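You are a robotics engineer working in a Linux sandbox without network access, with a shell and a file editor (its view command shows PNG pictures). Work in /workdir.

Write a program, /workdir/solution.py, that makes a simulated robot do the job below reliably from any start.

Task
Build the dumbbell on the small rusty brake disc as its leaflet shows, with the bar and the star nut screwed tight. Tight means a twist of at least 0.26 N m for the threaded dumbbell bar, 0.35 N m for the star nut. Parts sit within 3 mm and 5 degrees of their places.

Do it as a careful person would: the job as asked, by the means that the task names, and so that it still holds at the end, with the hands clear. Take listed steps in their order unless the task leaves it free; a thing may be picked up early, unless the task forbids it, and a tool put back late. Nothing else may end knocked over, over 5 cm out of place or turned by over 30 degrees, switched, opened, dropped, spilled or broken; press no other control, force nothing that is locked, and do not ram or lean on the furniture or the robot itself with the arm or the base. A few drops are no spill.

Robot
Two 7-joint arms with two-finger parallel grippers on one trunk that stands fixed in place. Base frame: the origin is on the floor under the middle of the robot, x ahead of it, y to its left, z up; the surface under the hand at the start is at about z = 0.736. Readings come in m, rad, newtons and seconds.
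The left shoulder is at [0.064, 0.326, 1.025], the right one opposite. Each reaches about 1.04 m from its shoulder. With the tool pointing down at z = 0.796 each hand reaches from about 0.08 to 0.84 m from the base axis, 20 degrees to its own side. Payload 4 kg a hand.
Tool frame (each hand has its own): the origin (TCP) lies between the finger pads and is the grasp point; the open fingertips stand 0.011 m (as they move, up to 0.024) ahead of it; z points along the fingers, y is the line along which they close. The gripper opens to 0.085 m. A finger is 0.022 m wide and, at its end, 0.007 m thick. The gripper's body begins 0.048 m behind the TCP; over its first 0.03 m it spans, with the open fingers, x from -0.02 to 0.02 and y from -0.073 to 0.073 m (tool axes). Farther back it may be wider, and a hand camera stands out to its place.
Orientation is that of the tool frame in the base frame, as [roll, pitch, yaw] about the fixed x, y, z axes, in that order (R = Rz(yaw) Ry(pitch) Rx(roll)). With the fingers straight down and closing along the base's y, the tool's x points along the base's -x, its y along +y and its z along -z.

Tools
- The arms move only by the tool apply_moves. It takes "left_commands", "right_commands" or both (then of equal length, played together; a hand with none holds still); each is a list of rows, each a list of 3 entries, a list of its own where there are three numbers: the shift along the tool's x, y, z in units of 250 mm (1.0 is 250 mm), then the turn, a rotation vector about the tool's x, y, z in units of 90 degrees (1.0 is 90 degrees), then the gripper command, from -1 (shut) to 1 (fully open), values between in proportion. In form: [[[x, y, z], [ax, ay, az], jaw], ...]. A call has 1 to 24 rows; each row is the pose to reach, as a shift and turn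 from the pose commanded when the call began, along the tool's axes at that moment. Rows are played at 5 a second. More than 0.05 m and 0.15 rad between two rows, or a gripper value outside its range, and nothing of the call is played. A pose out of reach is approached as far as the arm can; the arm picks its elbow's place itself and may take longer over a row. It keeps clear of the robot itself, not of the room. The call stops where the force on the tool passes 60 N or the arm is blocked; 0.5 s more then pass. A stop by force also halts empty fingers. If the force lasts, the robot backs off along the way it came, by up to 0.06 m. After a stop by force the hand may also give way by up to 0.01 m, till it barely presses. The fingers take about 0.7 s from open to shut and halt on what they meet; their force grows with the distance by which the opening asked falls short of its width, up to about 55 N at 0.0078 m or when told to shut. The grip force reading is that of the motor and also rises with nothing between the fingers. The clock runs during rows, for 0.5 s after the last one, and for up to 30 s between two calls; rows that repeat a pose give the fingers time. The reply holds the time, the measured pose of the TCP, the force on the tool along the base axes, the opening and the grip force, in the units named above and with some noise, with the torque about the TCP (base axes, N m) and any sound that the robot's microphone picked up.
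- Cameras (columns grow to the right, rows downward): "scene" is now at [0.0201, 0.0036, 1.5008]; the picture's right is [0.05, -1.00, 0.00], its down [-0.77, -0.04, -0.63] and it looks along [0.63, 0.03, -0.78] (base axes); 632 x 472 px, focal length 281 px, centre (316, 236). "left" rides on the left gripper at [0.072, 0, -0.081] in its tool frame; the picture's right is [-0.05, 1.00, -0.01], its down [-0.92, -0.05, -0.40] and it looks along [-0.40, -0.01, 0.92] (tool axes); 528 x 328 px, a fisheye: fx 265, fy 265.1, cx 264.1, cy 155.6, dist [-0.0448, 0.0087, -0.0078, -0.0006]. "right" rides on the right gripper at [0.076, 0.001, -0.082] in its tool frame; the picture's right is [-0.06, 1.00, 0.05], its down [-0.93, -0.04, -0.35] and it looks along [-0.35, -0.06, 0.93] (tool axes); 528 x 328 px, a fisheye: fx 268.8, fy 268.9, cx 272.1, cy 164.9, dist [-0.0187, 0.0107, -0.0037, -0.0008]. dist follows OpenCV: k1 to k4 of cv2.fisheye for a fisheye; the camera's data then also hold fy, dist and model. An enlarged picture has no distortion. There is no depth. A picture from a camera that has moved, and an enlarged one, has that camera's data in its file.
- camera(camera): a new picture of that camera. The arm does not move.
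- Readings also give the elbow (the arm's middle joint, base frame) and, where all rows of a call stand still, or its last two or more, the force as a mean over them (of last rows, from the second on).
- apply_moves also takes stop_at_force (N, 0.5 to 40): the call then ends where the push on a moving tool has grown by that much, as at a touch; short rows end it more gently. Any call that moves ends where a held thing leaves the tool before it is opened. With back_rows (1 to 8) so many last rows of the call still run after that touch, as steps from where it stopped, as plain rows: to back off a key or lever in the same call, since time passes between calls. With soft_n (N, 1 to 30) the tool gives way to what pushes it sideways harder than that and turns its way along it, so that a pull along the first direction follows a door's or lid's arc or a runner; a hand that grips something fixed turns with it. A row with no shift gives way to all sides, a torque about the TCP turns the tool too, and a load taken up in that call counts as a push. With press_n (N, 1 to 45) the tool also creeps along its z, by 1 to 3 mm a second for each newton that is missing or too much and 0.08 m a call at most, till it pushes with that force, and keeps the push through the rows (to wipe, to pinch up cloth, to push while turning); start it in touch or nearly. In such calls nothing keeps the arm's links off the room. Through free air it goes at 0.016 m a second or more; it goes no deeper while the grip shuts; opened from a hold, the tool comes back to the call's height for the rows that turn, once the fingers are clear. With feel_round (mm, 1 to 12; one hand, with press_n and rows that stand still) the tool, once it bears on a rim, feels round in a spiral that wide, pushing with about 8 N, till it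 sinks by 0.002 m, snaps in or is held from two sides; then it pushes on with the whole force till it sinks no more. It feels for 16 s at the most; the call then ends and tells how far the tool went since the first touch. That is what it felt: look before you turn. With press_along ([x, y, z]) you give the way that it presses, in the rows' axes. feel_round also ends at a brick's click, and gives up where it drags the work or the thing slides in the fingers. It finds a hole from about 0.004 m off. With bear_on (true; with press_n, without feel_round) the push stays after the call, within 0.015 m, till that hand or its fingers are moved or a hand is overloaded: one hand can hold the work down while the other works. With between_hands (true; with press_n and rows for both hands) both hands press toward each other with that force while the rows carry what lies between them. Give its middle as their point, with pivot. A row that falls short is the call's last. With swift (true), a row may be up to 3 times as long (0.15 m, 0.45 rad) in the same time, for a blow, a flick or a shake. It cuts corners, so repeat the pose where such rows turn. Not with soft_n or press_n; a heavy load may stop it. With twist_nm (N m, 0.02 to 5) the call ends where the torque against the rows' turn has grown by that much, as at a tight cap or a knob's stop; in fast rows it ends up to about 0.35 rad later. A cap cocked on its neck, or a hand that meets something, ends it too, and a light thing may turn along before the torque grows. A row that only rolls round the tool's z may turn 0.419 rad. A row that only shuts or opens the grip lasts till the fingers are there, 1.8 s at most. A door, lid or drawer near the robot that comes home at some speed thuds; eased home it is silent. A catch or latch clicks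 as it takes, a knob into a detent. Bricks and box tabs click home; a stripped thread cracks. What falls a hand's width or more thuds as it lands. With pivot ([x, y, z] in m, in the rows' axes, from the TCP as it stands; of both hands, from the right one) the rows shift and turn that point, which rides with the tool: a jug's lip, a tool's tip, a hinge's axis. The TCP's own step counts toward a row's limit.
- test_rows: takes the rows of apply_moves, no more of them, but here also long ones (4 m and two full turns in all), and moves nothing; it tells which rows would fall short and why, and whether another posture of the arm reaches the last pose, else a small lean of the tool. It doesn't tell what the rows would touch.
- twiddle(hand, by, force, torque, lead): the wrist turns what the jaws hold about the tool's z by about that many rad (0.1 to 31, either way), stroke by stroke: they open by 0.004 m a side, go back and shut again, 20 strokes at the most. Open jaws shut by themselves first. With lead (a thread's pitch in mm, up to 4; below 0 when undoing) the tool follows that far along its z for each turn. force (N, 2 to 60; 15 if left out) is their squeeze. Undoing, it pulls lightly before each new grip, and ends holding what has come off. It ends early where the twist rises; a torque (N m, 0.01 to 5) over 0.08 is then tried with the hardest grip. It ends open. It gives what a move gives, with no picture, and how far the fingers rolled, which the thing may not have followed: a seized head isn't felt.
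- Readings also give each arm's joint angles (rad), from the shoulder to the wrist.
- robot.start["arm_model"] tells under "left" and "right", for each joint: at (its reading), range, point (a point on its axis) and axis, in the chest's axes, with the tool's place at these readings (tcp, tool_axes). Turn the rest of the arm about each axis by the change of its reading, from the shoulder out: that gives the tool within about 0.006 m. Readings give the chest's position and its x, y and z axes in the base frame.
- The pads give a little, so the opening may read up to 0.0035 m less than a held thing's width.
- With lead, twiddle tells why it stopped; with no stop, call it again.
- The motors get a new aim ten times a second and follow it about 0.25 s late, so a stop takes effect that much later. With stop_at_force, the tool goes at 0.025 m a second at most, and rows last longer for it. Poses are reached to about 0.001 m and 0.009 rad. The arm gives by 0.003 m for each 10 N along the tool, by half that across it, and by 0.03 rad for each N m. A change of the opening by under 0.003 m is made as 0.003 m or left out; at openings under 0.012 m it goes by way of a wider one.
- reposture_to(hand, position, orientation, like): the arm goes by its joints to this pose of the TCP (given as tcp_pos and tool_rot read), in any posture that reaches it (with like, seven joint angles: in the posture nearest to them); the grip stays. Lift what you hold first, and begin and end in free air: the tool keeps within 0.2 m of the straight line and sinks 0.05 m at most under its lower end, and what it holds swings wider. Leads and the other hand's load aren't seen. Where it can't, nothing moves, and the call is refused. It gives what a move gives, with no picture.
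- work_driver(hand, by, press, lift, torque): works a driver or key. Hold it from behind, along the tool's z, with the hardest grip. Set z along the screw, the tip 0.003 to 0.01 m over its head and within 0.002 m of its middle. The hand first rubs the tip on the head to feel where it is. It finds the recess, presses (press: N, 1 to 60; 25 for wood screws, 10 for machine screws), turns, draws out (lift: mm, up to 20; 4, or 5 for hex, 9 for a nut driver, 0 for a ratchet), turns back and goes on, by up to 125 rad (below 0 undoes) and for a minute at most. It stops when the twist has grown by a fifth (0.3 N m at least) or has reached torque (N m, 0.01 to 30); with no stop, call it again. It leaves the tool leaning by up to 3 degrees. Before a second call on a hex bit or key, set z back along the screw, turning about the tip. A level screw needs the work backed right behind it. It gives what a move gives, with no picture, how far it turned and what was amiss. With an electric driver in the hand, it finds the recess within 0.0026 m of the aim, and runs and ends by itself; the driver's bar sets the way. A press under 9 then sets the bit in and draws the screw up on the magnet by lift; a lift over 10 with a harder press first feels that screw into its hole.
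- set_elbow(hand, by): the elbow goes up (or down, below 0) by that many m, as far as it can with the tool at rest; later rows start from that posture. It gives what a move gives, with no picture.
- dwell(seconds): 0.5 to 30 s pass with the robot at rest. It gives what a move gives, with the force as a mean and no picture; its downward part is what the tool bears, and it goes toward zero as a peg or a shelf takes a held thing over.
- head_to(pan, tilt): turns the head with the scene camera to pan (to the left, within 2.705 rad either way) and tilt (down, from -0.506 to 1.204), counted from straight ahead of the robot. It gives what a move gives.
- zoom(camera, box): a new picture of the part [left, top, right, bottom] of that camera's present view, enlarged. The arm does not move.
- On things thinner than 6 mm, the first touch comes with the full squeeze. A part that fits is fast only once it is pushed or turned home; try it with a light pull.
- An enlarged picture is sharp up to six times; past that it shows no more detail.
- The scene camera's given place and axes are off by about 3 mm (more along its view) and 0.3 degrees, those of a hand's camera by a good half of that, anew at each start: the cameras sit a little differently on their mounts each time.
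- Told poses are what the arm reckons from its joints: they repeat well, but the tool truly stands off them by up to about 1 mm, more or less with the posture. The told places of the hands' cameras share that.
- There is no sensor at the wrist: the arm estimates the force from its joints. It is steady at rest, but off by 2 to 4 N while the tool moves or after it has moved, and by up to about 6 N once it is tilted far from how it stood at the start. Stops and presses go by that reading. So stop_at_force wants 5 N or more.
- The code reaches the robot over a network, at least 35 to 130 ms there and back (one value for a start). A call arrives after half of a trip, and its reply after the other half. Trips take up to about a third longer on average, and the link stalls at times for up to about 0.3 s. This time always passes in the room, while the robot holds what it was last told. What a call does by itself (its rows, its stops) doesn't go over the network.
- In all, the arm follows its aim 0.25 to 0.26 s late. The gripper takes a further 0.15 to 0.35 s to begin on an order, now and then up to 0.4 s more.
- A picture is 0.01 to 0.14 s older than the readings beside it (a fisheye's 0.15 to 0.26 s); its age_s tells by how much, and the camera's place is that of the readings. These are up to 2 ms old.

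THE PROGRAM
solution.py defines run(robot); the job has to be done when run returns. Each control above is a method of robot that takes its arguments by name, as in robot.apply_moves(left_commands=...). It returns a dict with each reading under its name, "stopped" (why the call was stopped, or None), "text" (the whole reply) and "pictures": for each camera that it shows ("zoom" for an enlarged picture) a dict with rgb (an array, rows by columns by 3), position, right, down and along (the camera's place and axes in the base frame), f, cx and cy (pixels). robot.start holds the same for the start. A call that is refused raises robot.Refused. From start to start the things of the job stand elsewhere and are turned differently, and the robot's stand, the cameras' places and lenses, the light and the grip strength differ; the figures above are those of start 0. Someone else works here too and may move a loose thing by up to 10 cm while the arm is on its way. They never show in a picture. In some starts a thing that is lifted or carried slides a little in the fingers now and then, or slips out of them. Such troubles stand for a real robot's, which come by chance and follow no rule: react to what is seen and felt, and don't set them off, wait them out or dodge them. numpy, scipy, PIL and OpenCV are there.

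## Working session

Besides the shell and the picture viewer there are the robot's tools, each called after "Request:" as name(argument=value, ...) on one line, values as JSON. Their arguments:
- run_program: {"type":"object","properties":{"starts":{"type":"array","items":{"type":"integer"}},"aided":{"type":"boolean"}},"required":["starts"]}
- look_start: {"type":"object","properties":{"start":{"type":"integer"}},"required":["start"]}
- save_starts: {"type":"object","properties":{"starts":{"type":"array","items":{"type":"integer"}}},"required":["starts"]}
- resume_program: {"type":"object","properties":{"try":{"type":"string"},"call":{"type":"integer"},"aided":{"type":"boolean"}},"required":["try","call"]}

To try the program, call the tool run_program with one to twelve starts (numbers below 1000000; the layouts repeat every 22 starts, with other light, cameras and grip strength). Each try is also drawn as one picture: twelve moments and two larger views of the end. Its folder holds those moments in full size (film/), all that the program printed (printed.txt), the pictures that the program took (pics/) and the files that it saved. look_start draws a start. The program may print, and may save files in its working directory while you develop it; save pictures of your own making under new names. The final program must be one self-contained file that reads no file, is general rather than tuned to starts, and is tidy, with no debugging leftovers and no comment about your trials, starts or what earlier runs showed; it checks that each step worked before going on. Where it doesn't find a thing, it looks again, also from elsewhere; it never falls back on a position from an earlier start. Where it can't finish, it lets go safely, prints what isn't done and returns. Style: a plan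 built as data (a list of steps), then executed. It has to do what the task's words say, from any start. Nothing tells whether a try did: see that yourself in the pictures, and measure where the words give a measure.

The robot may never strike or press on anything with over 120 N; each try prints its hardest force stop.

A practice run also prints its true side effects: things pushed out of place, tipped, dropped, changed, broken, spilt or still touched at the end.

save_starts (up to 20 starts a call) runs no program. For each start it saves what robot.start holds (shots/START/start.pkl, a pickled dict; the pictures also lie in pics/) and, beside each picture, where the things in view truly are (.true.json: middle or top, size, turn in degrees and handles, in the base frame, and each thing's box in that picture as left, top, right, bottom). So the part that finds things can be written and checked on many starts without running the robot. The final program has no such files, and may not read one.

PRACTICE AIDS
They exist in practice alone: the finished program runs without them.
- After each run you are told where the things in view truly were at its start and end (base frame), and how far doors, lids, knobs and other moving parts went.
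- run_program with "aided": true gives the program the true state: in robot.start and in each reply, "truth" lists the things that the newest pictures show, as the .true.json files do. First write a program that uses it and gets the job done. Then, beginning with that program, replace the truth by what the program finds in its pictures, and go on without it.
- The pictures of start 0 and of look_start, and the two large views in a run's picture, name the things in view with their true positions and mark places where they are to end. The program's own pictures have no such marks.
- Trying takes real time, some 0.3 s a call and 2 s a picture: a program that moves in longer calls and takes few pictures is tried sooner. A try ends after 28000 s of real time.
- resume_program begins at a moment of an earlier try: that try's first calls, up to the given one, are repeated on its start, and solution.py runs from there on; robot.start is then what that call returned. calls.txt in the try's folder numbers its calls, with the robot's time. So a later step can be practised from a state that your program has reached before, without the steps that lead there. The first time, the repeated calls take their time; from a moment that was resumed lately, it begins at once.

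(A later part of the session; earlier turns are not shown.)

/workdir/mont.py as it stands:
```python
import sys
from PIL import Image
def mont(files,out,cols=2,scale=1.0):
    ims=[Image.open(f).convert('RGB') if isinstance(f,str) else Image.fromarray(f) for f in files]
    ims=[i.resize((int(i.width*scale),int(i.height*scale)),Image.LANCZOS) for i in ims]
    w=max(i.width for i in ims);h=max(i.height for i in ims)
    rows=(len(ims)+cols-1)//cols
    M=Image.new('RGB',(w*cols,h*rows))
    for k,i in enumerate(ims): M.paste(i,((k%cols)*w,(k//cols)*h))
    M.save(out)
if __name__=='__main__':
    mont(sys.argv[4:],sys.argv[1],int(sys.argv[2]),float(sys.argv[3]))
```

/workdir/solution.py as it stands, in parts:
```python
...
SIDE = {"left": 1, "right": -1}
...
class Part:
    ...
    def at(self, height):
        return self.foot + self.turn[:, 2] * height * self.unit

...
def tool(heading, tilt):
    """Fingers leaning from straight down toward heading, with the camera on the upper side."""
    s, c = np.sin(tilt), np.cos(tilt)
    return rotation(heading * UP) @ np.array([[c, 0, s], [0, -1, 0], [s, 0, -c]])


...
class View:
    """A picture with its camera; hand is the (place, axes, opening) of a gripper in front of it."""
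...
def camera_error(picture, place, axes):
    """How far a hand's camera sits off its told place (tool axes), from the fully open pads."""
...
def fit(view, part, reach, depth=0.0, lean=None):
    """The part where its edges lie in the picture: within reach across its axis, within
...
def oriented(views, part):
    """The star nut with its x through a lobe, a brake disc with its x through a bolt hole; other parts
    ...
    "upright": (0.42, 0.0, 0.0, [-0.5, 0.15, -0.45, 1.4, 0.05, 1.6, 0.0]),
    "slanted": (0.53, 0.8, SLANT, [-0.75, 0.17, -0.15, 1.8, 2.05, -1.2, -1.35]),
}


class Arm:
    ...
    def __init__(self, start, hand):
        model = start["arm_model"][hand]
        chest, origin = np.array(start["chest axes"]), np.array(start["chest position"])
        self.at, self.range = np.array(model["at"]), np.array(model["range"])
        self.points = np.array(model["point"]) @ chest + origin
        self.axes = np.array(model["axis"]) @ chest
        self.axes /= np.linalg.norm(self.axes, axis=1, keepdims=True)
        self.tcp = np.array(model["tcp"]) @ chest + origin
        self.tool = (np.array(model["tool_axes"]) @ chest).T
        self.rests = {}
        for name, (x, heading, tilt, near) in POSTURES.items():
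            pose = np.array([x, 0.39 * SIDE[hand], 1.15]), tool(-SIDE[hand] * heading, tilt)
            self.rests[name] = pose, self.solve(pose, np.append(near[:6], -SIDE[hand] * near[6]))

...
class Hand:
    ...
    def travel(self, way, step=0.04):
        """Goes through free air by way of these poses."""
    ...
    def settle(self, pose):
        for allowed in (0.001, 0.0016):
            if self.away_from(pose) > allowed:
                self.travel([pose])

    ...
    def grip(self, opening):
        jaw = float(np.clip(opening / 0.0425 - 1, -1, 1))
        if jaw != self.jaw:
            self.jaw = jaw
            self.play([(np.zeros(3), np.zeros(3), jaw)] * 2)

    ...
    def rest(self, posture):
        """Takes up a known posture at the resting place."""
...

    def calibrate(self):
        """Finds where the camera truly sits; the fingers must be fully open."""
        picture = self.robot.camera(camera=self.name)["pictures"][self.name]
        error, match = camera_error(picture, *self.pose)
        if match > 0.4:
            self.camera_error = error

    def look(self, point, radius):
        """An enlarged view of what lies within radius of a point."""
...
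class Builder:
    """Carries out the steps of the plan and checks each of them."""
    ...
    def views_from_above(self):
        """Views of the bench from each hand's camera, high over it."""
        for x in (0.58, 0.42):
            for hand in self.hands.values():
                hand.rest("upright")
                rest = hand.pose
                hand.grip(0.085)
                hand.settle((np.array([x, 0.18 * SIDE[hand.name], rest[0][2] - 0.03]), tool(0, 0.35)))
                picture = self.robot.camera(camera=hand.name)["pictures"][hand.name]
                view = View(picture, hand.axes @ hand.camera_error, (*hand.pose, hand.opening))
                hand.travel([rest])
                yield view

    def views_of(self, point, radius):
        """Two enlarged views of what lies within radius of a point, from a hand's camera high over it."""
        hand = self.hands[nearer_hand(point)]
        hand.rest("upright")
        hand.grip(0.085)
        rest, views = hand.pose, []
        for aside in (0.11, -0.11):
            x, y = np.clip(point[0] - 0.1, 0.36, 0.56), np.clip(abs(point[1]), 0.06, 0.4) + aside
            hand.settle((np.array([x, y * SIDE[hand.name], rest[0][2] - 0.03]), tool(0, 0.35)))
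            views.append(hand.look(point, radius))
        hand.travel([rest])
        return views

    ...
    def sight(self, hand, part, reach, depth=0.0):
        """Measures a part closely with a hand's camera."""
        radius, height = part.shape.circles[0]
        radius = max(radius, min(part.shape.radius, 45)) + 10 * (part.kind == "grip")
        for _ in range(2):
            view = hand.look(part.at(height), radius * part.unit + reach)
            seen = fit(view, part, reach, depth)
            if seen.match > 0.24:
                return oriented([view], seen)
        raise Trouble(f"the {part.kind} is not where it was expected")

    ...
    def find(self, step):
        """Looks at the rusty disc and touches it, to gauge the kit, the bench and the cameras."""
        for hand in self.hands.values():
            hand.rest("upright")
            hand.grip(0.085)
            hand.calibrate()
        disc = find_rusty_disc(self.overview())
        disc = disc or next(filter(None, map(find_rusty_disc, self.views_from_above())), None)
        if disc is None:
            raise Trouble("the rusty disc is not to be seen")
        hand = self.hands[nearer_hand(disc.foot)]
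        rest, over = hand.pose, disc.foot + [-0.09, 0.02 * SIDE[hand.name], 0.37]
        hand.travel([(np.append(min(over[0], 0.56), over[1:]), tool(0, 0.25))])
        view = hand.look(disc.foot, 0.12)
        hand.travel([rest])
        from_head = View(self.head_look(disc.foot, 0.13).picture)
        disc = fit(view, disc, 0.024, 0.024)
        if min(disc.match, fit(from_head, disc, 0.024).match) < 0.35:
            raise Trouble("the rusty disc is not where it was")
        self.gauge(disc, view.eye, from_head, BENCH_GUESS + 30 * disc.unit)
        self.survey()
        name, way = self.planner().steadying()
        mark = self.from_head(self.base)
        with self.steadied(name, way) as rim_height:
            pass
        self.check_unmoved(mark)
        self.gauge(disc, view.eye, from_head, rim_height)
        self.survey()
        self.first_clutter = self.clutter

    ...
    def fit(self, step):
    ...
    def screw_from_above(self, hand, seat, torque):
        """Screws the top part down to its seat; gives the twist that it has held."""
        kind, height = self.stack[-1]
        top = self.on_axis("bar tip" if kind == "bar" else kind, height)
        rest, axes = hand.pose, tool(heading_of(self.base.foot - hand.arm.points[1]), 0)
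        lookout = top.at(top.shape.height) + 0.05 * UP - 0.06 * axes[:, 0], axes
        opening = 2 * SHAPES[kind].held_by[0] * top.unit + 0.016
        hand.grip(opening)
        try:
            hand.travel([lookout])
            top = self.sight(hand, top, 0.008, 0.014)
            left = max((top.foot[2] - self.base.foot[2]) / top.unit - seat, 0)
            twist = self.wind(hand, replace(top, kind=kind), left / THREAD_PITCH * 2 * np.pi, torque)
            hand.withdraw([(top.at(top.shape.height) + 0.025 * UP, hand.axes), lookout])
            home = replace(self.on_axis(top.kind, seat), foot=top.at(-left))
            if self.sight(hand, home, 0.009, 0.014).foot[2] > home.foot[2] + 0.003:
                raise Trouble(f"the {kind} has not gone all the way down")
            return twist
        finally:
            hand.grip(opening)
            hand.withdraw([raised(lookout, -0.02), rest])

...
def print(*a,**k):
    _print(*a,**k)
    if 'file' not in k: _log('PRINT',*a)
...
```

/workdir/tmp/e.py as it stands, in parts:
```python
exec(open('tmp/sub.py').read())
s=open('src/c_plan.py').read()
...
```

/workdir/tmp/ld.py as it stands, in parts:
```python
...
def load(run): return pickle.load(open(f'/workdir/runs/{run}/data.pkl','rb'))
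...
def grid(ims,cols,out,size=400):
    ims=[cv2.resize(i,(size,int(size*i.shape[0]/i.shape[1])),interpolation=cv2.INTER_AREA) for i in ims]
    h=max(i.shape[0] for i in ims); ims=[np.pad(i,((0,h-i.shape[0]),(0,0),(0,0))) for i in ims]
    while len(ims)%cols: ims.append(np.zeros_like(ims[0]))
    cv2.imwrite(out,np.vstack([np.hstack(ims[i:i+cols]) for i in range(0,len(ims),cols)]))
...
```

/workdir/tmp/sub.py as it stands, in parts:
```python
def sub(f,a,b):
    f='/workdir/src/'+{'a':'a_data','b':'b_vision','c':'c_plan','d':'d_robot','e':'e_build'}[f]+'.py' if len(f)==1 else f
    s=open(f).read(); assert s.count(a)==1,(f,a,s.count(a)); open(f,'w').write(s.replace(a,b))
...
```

View /workdir/tmp/m.png

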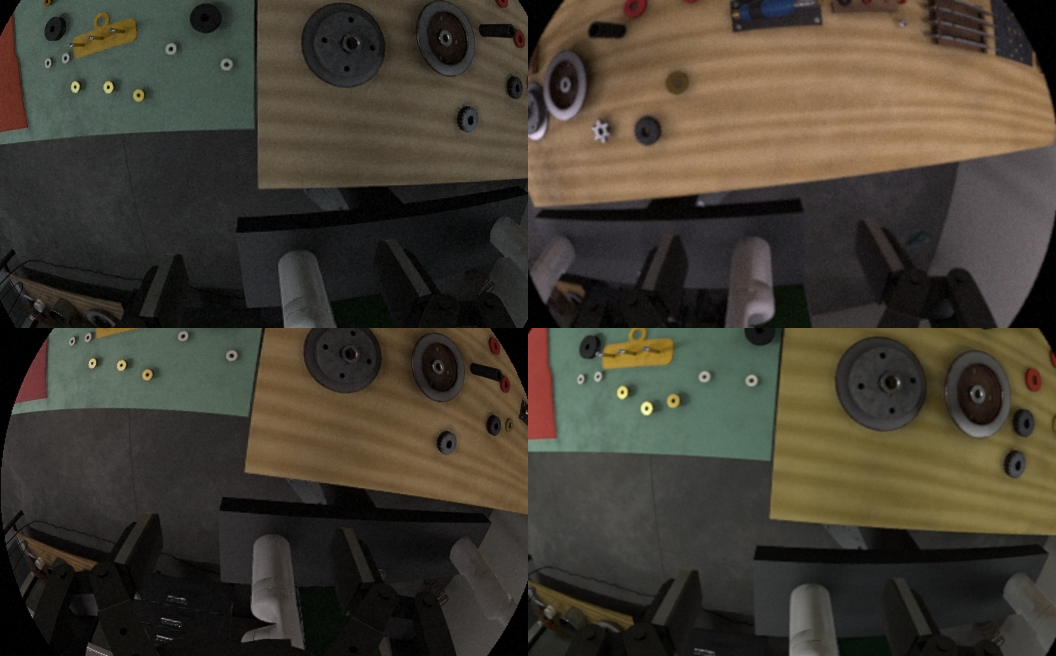

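```bash
cd /workdir && cat > dev/cal.py <<'EOF'

import pickle
def run(robot):
    b=Builder(robot); out=[]; L=open('log.txt','w')
    for h in b.hands.values():
        h.rest('upright'); h.grip(.085); s=SIDE[h.name]; rest=h.pose
        def one(tag):
            p=robot.camera(camera=h.name); pic=p['pictures'][h.name]; e,m=camera_error(pic,*h.pose)
            print(h.name[0],tag,np.round(e*1e3,1).tolist(),'%.2f'%m,file=L,end=' | ',flush=True); out.append((h.name,tag,pic,h.pose,p.get('truth')))
        one('up')
        h.settle((np.array([.52,.2*s,1.13]),tool(0,.35))); one('t35')
        h.travel([rest]); h.rest('slanted'); one('sl'); print(file=L,flush=True)
    pickle.dump(out,open('data.pkl','wb'))
EOF
cat src/*.py dev/cal.py > solution.py
```

```text
(no output)
```

Request:
run_program(starts=[133,76,111,77,113,114], aided=true)

```text
start 133: the program ran to its end; ended at 62 s after 22 calls; force stops 0; side effects: none; picture: runs/028_start133/film.png
truly, at the start (base frame, m): rusty dumbbell disc middle [0.568, 0.025, 0.756], turned -92.0 degrees; timing sprocket middle [0.4, -0.057, 0.753], turned -143.0 degrees; hand guard middle [0.713, -0.19, 0.748], turned -93.0 degrees; dumbbell grip middle [0.609, -0.109, 0.791], turned -116.0 degrees; hand guard middle [0.621, -0.262, 0.748], turned -75.0 degrees; timing sprocket middle [0.488, -0.235, 0.753], turned -104.0 degrees; grey dumbbell disc middle [0.534, 0.241, 0.766], turned -96.0 degrees; thick brass washer middle [0.511, -0.332, 0.747], turned -57.0 degrees; threaded dumbbell bar middle [0.722, 0.135, 0.879], turned -159.0 degrees; star nut middle [0.753, 0.275, 0.752], turned -91.0 degrees; bar block middle [0.722, 0.135, 0.756], turned -122.0 degrees; white spacer middle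 [0.504, 0.449, 0.747], turned -81.0 degrees
truly, at the end (base frame, m): rusty dumbbell disc middle [0.568, 0.025, 0.756], turned -92.0 degrees; timing sprocket middle [0.4, -0.057, 0.753], turned -143.0 degrees; hand guard middle [0.713, -0.19, 0.748], turned -93.0 degrees; dumbbell grip middle [0.609, -0.109, 0.791], turned -116.0 degrees; hand guard middle [0.621, -0.262, 0.748], turned -75.0 degrees; timing sprocket middle [0.488, -0.235, 0.753], turned -104.0 degrees; grey dumbbell disc middle [0.534, 0.241, 0.766], turned -96.0 degrees; thick brass washer middle [0.511, -0.332, 0.747], turned -57.0 degrees; threaded dumbbell bar middle [0.722, 0.135, 0.879], turned -159.0 degrees; star nut middle [0.753, 0.275, 0.752], turned -91.0 degrees; white spacer middle [0.504, 0.449, 0.747], turned -81.0 degrees; black pulley wheel middle [0.589, 0.48, 0.752], turned -107.0 degrees; long steel sleeve middle [0.687, 0.465, 0.761], turned -120.0 degrees; white spacer middle [0.543, 0.545, 0.747], turned -61.0 degrees

start 76: the program ran to its end; ended at 59 s after 22 calls; force stops 0; side effects: none; picture: runs/028_start76/film.png
truly, at the start (base frame, m): rusty dumbbell disc middle [0.535, 0.071, 0.746], turned -94.0 degrees; timing sprocket middle [0.649, 0.377, 0.743], turned -88.0 degrees; hand guard middle [0.658, -0.143, 0.737], turned -103.0 degrees; dumbbell grip middle [0.612, -0.101, 0.783], turned -77.0 degrees; hand guard middle [0.659, -0.269, 0.737], turned -50.0 degrees; timing sprocket middle [0.387, -0.145, 0.743], turned -90.0 degrees; grey dumbbell disc middle [0.505, 0.257, 0.756], turned -64.0 degrees; thick brass washer middle [0.475, -0.225, 0.735], turned -92.0 degrees; threaded dumbbell bar middle [0.647, 0.239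, 0.877], turned 10.0 degrees; star nut middle [0.406, -0.023, 0.741], turned -55.0 degrees; bar block middle [0.647, 0.239, 0.746], turned -97.0 degrees; white spacer middle [0.421, 0.514, 0.735], turned -147.0 degrees; white spacer middle [0.425, 0.565, 0.735], turned -42.0 degrees; long steel sleeve middle [0.636, 0.544, 0.751], turned -126.0 degrees; black pulley wheel middle [0.536, 0.576, 0.741], turned -62.0 degrees
truly, at the end (base frame, m): rusty dumbbell disc middle [0.535, 0.071, 0.746], turned -94.0 degrees; timing sprocket middle [0.649, 0.377, 0.743], turned -88.0 degrees; hand guard middle [0.658, -0.143, 0.737], turned -103.0 degrees; dumbbell grip middle [0.612, -0.101, 0.783], turned -77.0 degrees; hand guard middle [0.659, -0.269, 0.737], turned -50.0 degrees; timing sprocket middle [0.387, -0.145, 0.743], turned -90.0 degrees; grey dumbbell disc middle [0.505, 0.257, 0.756], turned -64.0 degrees; thick brass washer middle [0.475, -0.225, 0.735], turned -92.0 degrees; threaded dumbbell bar middle [0.647, 0.239, 0.877], turned 10.0 degrees; star nut middle [0.406, -0.023, 0.741], turned -55.0 degrees; black heat shield middle [0.616, -0.554, 0.751], turned -83.0 degrees; long steel sleeve middle [0.636, 0.544, 0.751], turned -126.0 degrees; white gas diffuser middle [0.664, -0.549, 0.754], turned -83.0 degrees; bar block middle [0.647, 0.239, 0.746], turned -97.0 degrees; white spacer middle [0.421, 0.514, 0.735], turned -147.0 degrees

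start 111: the program ran to its end; ended at 59 s after 22 calls; force stops 0; side effects: none; picture: runs/028_start111/film.png
truly, at the start (base frame, m): rusty dumbbell disc middle [0.568, 0.025, 0.756], turned -92.0 degrees; timing sprocket middle [0.4, -0.057, 0.753], turned -143.0 degrees; hand guard middle [0.713, -0.19, 0.748], turned -93.0 degrees; dumbbell grip middle [0.609, -0.109, 0.791], turned -116.0 degrees; hand guard middle [0.621, -0.262, 0.748], turned -75.0 degrees; timing sprocket middle [0.488, -0.235, 0.753], turned -104.0 degrees; grey dumbbell disc middle [0.534, 0.241, 0.766], turned -96.0 degrees; thick brass washer middle [0.511, -0.332, 0.747], turned -57.0 degrees; threaded dumbbell bar middle [0.722, 0.135, 0.879], turned -159.0 degrees; star nut middle [0.753, 0.275, 0.752], turned -91.0 degrees; bar block middle [0.722, 0.135, 0.756], turned -122.0 degrees; white spacer middle [0.504, 0.449, 0.747], turned -81.0 degrees
truly, at the end (base frame, m): rusty dumbbell disc middle [0.568, 0.025, 0.756], turned -92.0 degrees; timing sprocket middle [0.4, -0.057, 0.753], turned -143.0 degrees; hand guard middle [0.713, -0.19, 0.748], turned -93.0 degrees; dumbbell grip middle [0.609, -0.109, 0.791], turned -116.0 degrees; hand guard middle [0.621, -0.262, 0.748], turned -75.0 degrees; timing sprocket middle [0.488, -0.235, 0.753], turned -104.0 degrees; grey dumbbell disc middle [0.534, 0.241, 0.766], turned -96.0 degrees; thick brass washer middle [0.511, -0.332, 0.747], turned -57.0 degrees; threaded dumbbell bar middle [0.722, 0.135, 0.879], turned -159.0 degrees; star nut middle [0.753, 0.275, 0.752], turned -91.0 degrees; white spacer middle [0.504, 0.449, 0.747], turned -81.0 degrees; black pulley wheel middle [0.589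, 0.48, 0.752], turned -107.0 degrees; long steel sleeve middle [0.687, 0.465, 0.761], turned -120.0 degrees; white spacer middle [0.543, 0.545, 0.747], turned -61.0 degrees

start 77: the program ran to its end; ended at 58 s after 22 calls; force stops 0; side effects: none; picture: runs/028_start77/film.png
truly, at the start (base frame, m): rusty dumbbell disc middle [0.558, 0.022, 0.75], turned -89.0 degrees; timing sprocket middle [0.526, -0.141, 0.747], turned -90.0 degrees; hand guard middle [0.637, -0.17, 0.74], turned -117.0 degrees; dumbbell grip middle [0.727, -0.001, 0.789], turned -84.0 degrees; hand guard middle [0.725, -0.274, 0.74], turned -90.0 degrees; timing sprocket middle [0.425, -0.135, 0.747], turned -98.0 degrees; grey dumbbell disc middle [0.542, 0.23, 0.76], turned -76.0 degrees; thick brass washer middle [0.553, -0.303, 0.739], turned -68.0 degrees; threaded dumbbell bar middle [0.755, 0.107, 0.89], turned -24.0 degrees; star nut middle [0.766, 0.339, 0.744], turned -96.0 degrees; white spacer middle [0.53, 0.468, 0.738], turned -100.0 degrees; black pulley wheel middle [0.622, 0.456, 0.743], turned -113.0 degrees; bar block middle [0.755, 0.107, 0.75], turned -126.0 degrees
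truly, at the end (base frame, m): rusty dumbbell disc middle [0.558, 0.022, 0.75], turned -89.0 degrees; timing sprocket middle [0.526, -0.141, 0.747], turned -90.0 degrees; hand guard middle [0.637, -0.17, 0.74], turned -117.0 degrees; dumbbell grip middle [0.727, -0.001, 0.789], turned -84.0 degrees; hand guard middle [0.725, -0.274, 0.74], turned -90.0 degrees; timing sprocket middle [0.425, -0.135, 0.747], turned -98.0 degrees; grey dumbbell disc middle [0.542, 0.23, 0.76], turned -76.0 degrees; thick brass washer middle [0.553, -0.303, 0.739], turned -68.0 degrees; threaded dumbbell bar middle [0.755, 0.107, 0.89], turned -24.0 degrees; star nut middle [0.766, 0.339, 0.744], turned -96.0 degrees; white spacer middle [0.53, 0.468, 0.738], turned -100.0 degrees; black pulley wheel middle [0.622, 0.456, 0.743], turned -113.0 degrees; black heat shield middle [0.563, -0.584, 0.755], turned -91.0 degrees; white spacer middle [0.539, 0.556, 0.738], turned -80.0 degrees; white gas diffuser middle [0.613, -0.585, 0.758], turned -91.0 degrees

start 113: the program ran to its end; ended at 59 s after 22 calls; force stops 0; side effects: none; picture: runs/028_start113/film.png
truly, at the start (base frame, m): rusty dumbbell disc middle [0.564, 0.028, 0.755], turned -95.0 degrees; timing sprocket middle [0.514, -0.124, 0.752], turned -71.0 degrees; hand guard middle [0.712, -0.137, 0.746], turned -92.0 degrees; dumbbell grip middle [0.72, -0.022, 0.796], turned -46.0 degrees; hand guard middle [0.702, -0.284, 0.746], turned -101.0 degrees; timing sprocket middle [0.431, -0.108, 0.752], turned -65.0 degrees; grey dumbbell disc middle [0.503, 0.265, 0.766], turned -92.0 degrees; thick brass washer middle [0.485, -0.224, 0.744], turned -117.0 degrees; threaded dumbbell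 bar middle [0.718, 0.127, 0.898], turned 50.0 degrees; star nut middle [0.711, 0.315, 0.75], turned -89.0 degrees; bar block middle [0.718, 0.127, 0.755], turned -73.0 degrees
truly, at the end (base frame, m): rusty dumbbell disc middle [0.564, 0.028, 0.755], turned -95.0 degrees; timing sprocket middle [0.514, -0.124, 0.752], turned -71.0 degrees; hand guard middle [0.712, -0.137, 0.746], turned -92.0 degrees; dumbbell grip middle [0.72, -0.022, 0.796], turned -46.0 degrees; hand guard middle [0.702, -0.284, 0.746], turned -101.0 degrees; timing sprocket middle [0.431, -0.108, 0.752], turned -65.0 degrees; grey dumbbell disc middle [0.503, 0.265, 0.766], turned -92.0 degrees; thick brass washer middle [0.485, -0.224, 0.744], turned -117.0 degrees; threaded dumbbell bar middle [0.718, 0.127, 0.898], turned 50.0 degrees; star nut middle [0.711, 0.315, 0.75], turned -89.0 degrees; white spacer middle [0.524, 0.478, 0.744], turned -108.0 degrees; white spacer middle [0.498, 0.519, 0.744], turned -77.0 degrees; black pulley wheel middle [0.62, 0.509, 0.749], turned -80.0 degrees; black heat shield middle [0.572, -0.59, 0.76], turned -90.0 degrees; white gas diffuser middle [0.621, -0.59, 0.762], turned -90.0 degrees

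start 114: the program ran to its end; ended at 63 s after 22 calls; force stops 0; side effects: none; picture: runs/028_start114/film.png
truly, at the start (base frame, m): rusty dumbbell disc middle [0.566, 0.038, 0.756], turned -62.0 degrees; timing sprocket middle [0.545, -0.123, 0.753], turned -73.0 degrees; hand guard middle [0.738, -0.121, 0.748], turned -98.0 degrees; dumbbell grip middle [0.684, -0.092, 0.791], turned -81.0 degrees; hand guard middle [0.754, -0.234, 0.748], turned -78.0 degrees; timing sprocket middle [0.532, -0.212, 0.753], turned -92.0 degrees; grey dumbbell disc middle [0.533, 0.218, 0.765], turned -87.0 degrees; thick brass washer middle [0.444, -0.197, 0.746], turned -95.0 degrees; threaded dumbbell bar middle [0.767, 0.059, 0.88], turned -72.0 degrees; star nut middle [0.582, 0.378, 0.751], turned -87.0 degrees
truly, at the end (base frame, m): rusty dumbbell disc middle [0.566, 0.038, 0.756], turned -62.0 degrees; timing sprocket middle [0.545, -0.123, 0.753], turned -73.0 degrees; hand guard middle [0.738, -0.121, 0.748], turned -98.0 degrees; dumbbell grip middle [0.684, -0.092, 0.791], turned -81.0 degrees; hand guard middle [0.754, -0.234, 0.748], turned -78.0 degrees; timing sprocket middle [0.532, -0.212, 0.753], turned -92.0 degrees; grey dumbbell disc middle [0.533, 0.218, 0.765], turned -87.0 degrees; thick brass washer middle [0.444, -0.197, 0.746], turned -95.0 degrees; threaded dumbbell bar middle [0.767, 0.059, 0.88], turned -72.0 degrees; star nut middle [0.582, 0.378, 0.751], turned -87.0 degrees; black pulley wheel middle [0.499, 0.533, 0.751], turned -47.0 degrees; white spacer middle [0.426, 0.527, 0.746], turned -138.0 degrees; long steel sleeve middle [0.676, 0.561, 0.761], turned -68.0 degrees
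```

```bash
cd /workdir && for r in runs/028*; do echo $r; cat $r/log.txt; done; python - <<'EOF'
exec(open('tmp/ld.py').read())
D=load('028_start133')
grid([d[2]['rgb'][...,::-1] for d in D],3,'tmp/m.png',480)
EOF
```

```text
runs/028_start111
l up [1.6, 0.2, -4.0] 0.42 | l t35 [1.8, 0.0, -4.3] 0.64 | l sl [1.1, -0.2, -4.1] 0.65 | 
r up [0.5, -0.5, 2.5] 0.49 | r t35 [0.3, -0.4, 2.6] 0.63 | r sl [1.1, -0.1, 2.9] 0.63 | 
runs/028_start113
l up [-0.2, -0.1, -0.8] 0.47 | l t35 [-0.6, -0.3, -0.8] 0.66 | l sl [-0.3, 0.1, -0.6] 0.65 | 
r up [-1.1, -0.4, 0.9] 0.44 | r t35 [-1.0, -0.6, 1.2] 0.64 | r sl [-1.7, -0.4, 1.4] 0.62 | 
runs/028_start114
l up [0.2, -1.8, -2.6] 0.50 | l t35 [0.3, -1.5, -2.3] 0.64 | l sl [-0.1, -1.0, -2.5] 0.65 | 
r up [0.8, 1.3, -0.1] 0.45 | r t35 [0.8, 1.0, -0.3] 0.61 | r sl [0.3, 1.1, -0.2] 0.56 | 
runs/028_start133
l up [-0.6, -1.4, 3.6] 0.34 | l t35 [-0.4, -1.5, 3.6] 0.52 | l sl [-0.8, -1.4, 3.4] 0.59 | 
r up [3.2, 1.0, -2.3] 0.46 | r t35 [2.9, 0.6, -2.1] 0.65 | r sl [2.4, 0.8, -1.6] 0.59 | 
runs/028_start76
l up [4.0, -0.2, -5.7] 0.47 | l t35 [3.5, -0.3, -5.2] 0.61 | l sl [3.4, -0.2, -5.5] 0.68 | 
r up [-0.6, 1.6, 2.9] 0.42 | r t35 [0.1, 1.9, 2.7] 0.58 | r sl [0.3, 2.0, 2.6] 0.60 | 
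runs/028_start77
l up [1.6, -0.2, -1.0] 0.42 | l t35 [1.1, -0.2, -0.5] 0.59 | l sl [0.7, 0.1, -0.6] 0.54 | 
r up [-1.8, -1.0, 3.6] 0.44 | r t35 [-1.9, -0.9, 3.2] 0.64 | r sl [-2.3, -0.8, 2.8] 0.60 | 
```

View /workdir/tmp/m.png

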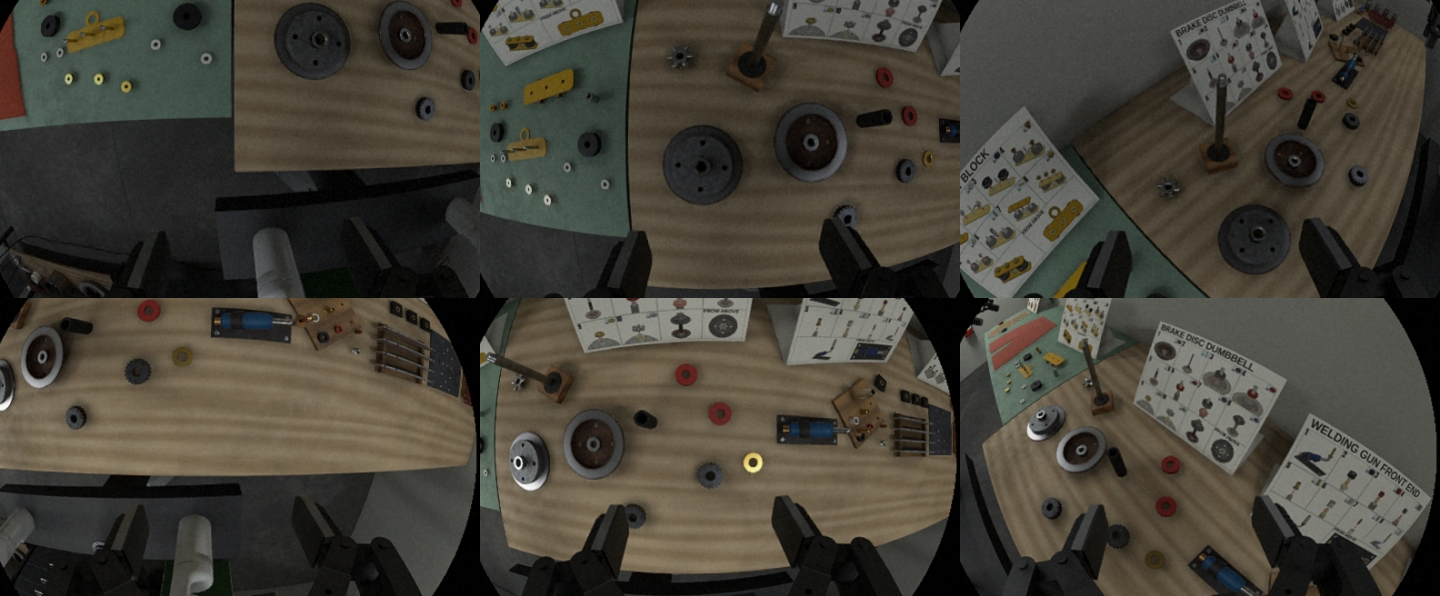

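```bash
cd /workdir && cat tmp/sub.py && python - <<'EOF'
exec(open('tmp/sub.py').read())
sub('d','''        """Finds where the camera truly sits; the fingers must be fully open."""
        picture = self.robot.camera(camera=self.name)["pictures"][self.name]
        error, match = camera_error(picture, *self.pose)
        if match > 0.4:
            self.camera_error = error
''','''        """Finds where the camera truly sits, by how it sees the open fingers against the bench."""
        for x, y in ((0.54, 0.2), (0.56, 0.1)):
            view = self.overlook(x, y)
            error, match = camera_error(view.picture, *view.hand[:2])
            if match > 0.4:
                self.camera_error = error
                break
''')
sub('d','''    def calibrate(self):
''','''    def hover(self, x, y):
        """Points the camera down from high over the bench, y counting to this hand's side."""
        self.settle((np.array([x, y * SIDE[self.name], REST_HEIGHT - 0.03]), tool(0, 0.35)))

    def overlook(self, x, y):
        """The camera's whole view from high over the bench."""
        self.rest("upright")
        self.grip(0.085)
        rest = self.pose
        self.hover(x, y)
        picture = self.robot.camera(camera=self.name)["pictures"][self.name]
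        view = View(picture, self.axes @ self.camera_error, (*self.pose, self.opening))
        self.travel([rest])
        return view

    def calibrate(self):
''')
sub('c','''np.array([x, 0.39 * SIDE[hand], 1.15])''','''np.array([x, 0.39 * SIDE[hand], REST_HEIGHT])''')
sub('c','''-1.2, -1.35]),
}
''','''-1.2, -1.35]),
}
REST_HEIGHT = 1.15
''')
sub('e','''        for x in (0.58, 0.42):
            for hand in self.hands.values():
                hand.rest("upright")
                rest = hand.pose
                hand.grip(0.085)
                hand.settle((np.array([x, 0.18 * SIDE[hand.name], rest[0][2] - 0.03]), tool(0, 0.35)))
                picture = self.robot.camera(camera=hand.name)["pictures"][hand.name]
                view = View(picture, hand.axes @ hand.camera_error, (*hand.pose, hand.opening))
                hand.travel([rest])
                yield view
''','''        return (hand.overlook(x, 0.18) for x in (0.58, 0.42) for hand in self.hands.values())
''')
sub('e','''            x, y = np.clip(point[0] - 0.1, 0.36, 0.56), np.clip(abs(point[1]), 0.06, 0.4) + aside
            hand.settle((np.array([x, y * SIDE[hand.name], rest[0][2] - 0.03]), tool(0, 0.35)))
''','''            hand.hover(np.clip(point[0] - 0.1, 0.36, 0.56), np.clip(abs(point[1]), 0.06, 0.4) + aside)
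''')
sub('e','''            hand.rest("upright")
            hand.grip(0.085)
            hand.calibrate()
''','''            hand.calibrate()
''')
sub('e','''        """Measures a part closely with a hand's camera."""
''','''        """Measures a part closely with a hand's camera; its height only if depth lets that differ."""
''')
sub('e','''        for _ in range(2):
            view = hand.look(part.at(height), radius * part.unit + reach)
            seen = fit(view, part, reach, depth)
            if seen.match > 0.24:
                return oriented([view], seen)
''','''        for leeway in (depth, max(depth, 0.01)):
            view = hand.look(part.at(height), radius * part.unit + reach)
            seen = fit(view, part, reach, leeway)
            if seen.match > 0.24:
                seen = oriented([view], seen)
                return seen if depth else replace(seen, foot=np.append(seen.foot[:2], part.foot[2]))
''')
sub('e','''foot=top.at(-left))''','''foot=top.at(-min(left, height - seat)))''')
EOF
grep -n "camera_error" src/*.py; cat src/*.py > solution.py; python -c "import solution"; awk 'length>120' solution.py
for k in "bar tip" "star nut"; do grep -h -A12 "WOUND" runs/02[2-5]*/log.txt | grep "FIT sight hand $k" | sed -E 's/.*moved \[[^,]*,[^,]*, ([^]]*)\].*/\1/' | sort -n | tr '\n' ' '; echo; done
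```

```text
def sub(f,a,b):
    f='/workdir/src/'+{'a':'a_data','b':'b_vision','c':'c_plan','d':'d_robot','e':'e_build'}[f]+'.py' if len(f)==1 else f
    s=open(f).read(); assert s.count(a)==1,(f,a,s.count(a)); open(f,'w').write(s.replace(a,b))
def cut(f,a,b,new):
    f='/workdir/src/'+{'a':'a_data','b':'b_vision','c':'c_plan','d':'d_robot','e':'e_build'}[f[0]]+'.py'; s=open(f).read(); i=s.index(a); j=s.index(b,i); open(f,'w').write(s[:i]+new+s[j:])
src/b_vision.py:130:def camera_error(picture, place, axes):
src/d_robot.py:12:        self.camera_error = np.zeros(3)
src/d_robot.py:142:        view = View(picture, self.axes @ self.camera_error, (*self.pose, self.opening))
src/d_robot.py:150:            error, match = camera_error(view.picture, *view.hand[:2])
src/d_robot.py:152:                self.camera_error = error
src/d_robot.py:162:        return View(picture, axes @ self.camera_error, (place, axes, self.opening))
-1.7 -1.6 -1.4 -1.4 -1.3 -1.2 -1.2 -1.2 -1.2 -1.2 -1.2 -1.2 -1.2 -1.1 -1.1 -1.1 -1.1 -1.0 -1.0 -0.9 -0.8 -0.8 -0.8 -0.8 -0.7 -0.7 -0.7 -0.7 -0.6 -0.6 -0.5 -0.5 -0.4 -0.3 -0.2 -0.1 0.0 0.2 0.4 0.7 3.2 
-1.6 -1.6 -1.5 -1.4 -1.3 -1.2 -1.1 -1.1 -1.1 -1.0 -1.0 -1.0 -0.9 -0.9 -0.9 -0.8 -0.7 -0.7 -0.7 -0.7 -0.6 -0.6 -0.6 -0.6 -0.6 -0.5 -0.4 -0.2 -0.2 -0.1 -0.0 -0.0 -0.0 0.1 0.3 0.5 
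```

```bash
cd /workdir && cp -r src bak/src029
```

```text
(no output)
```

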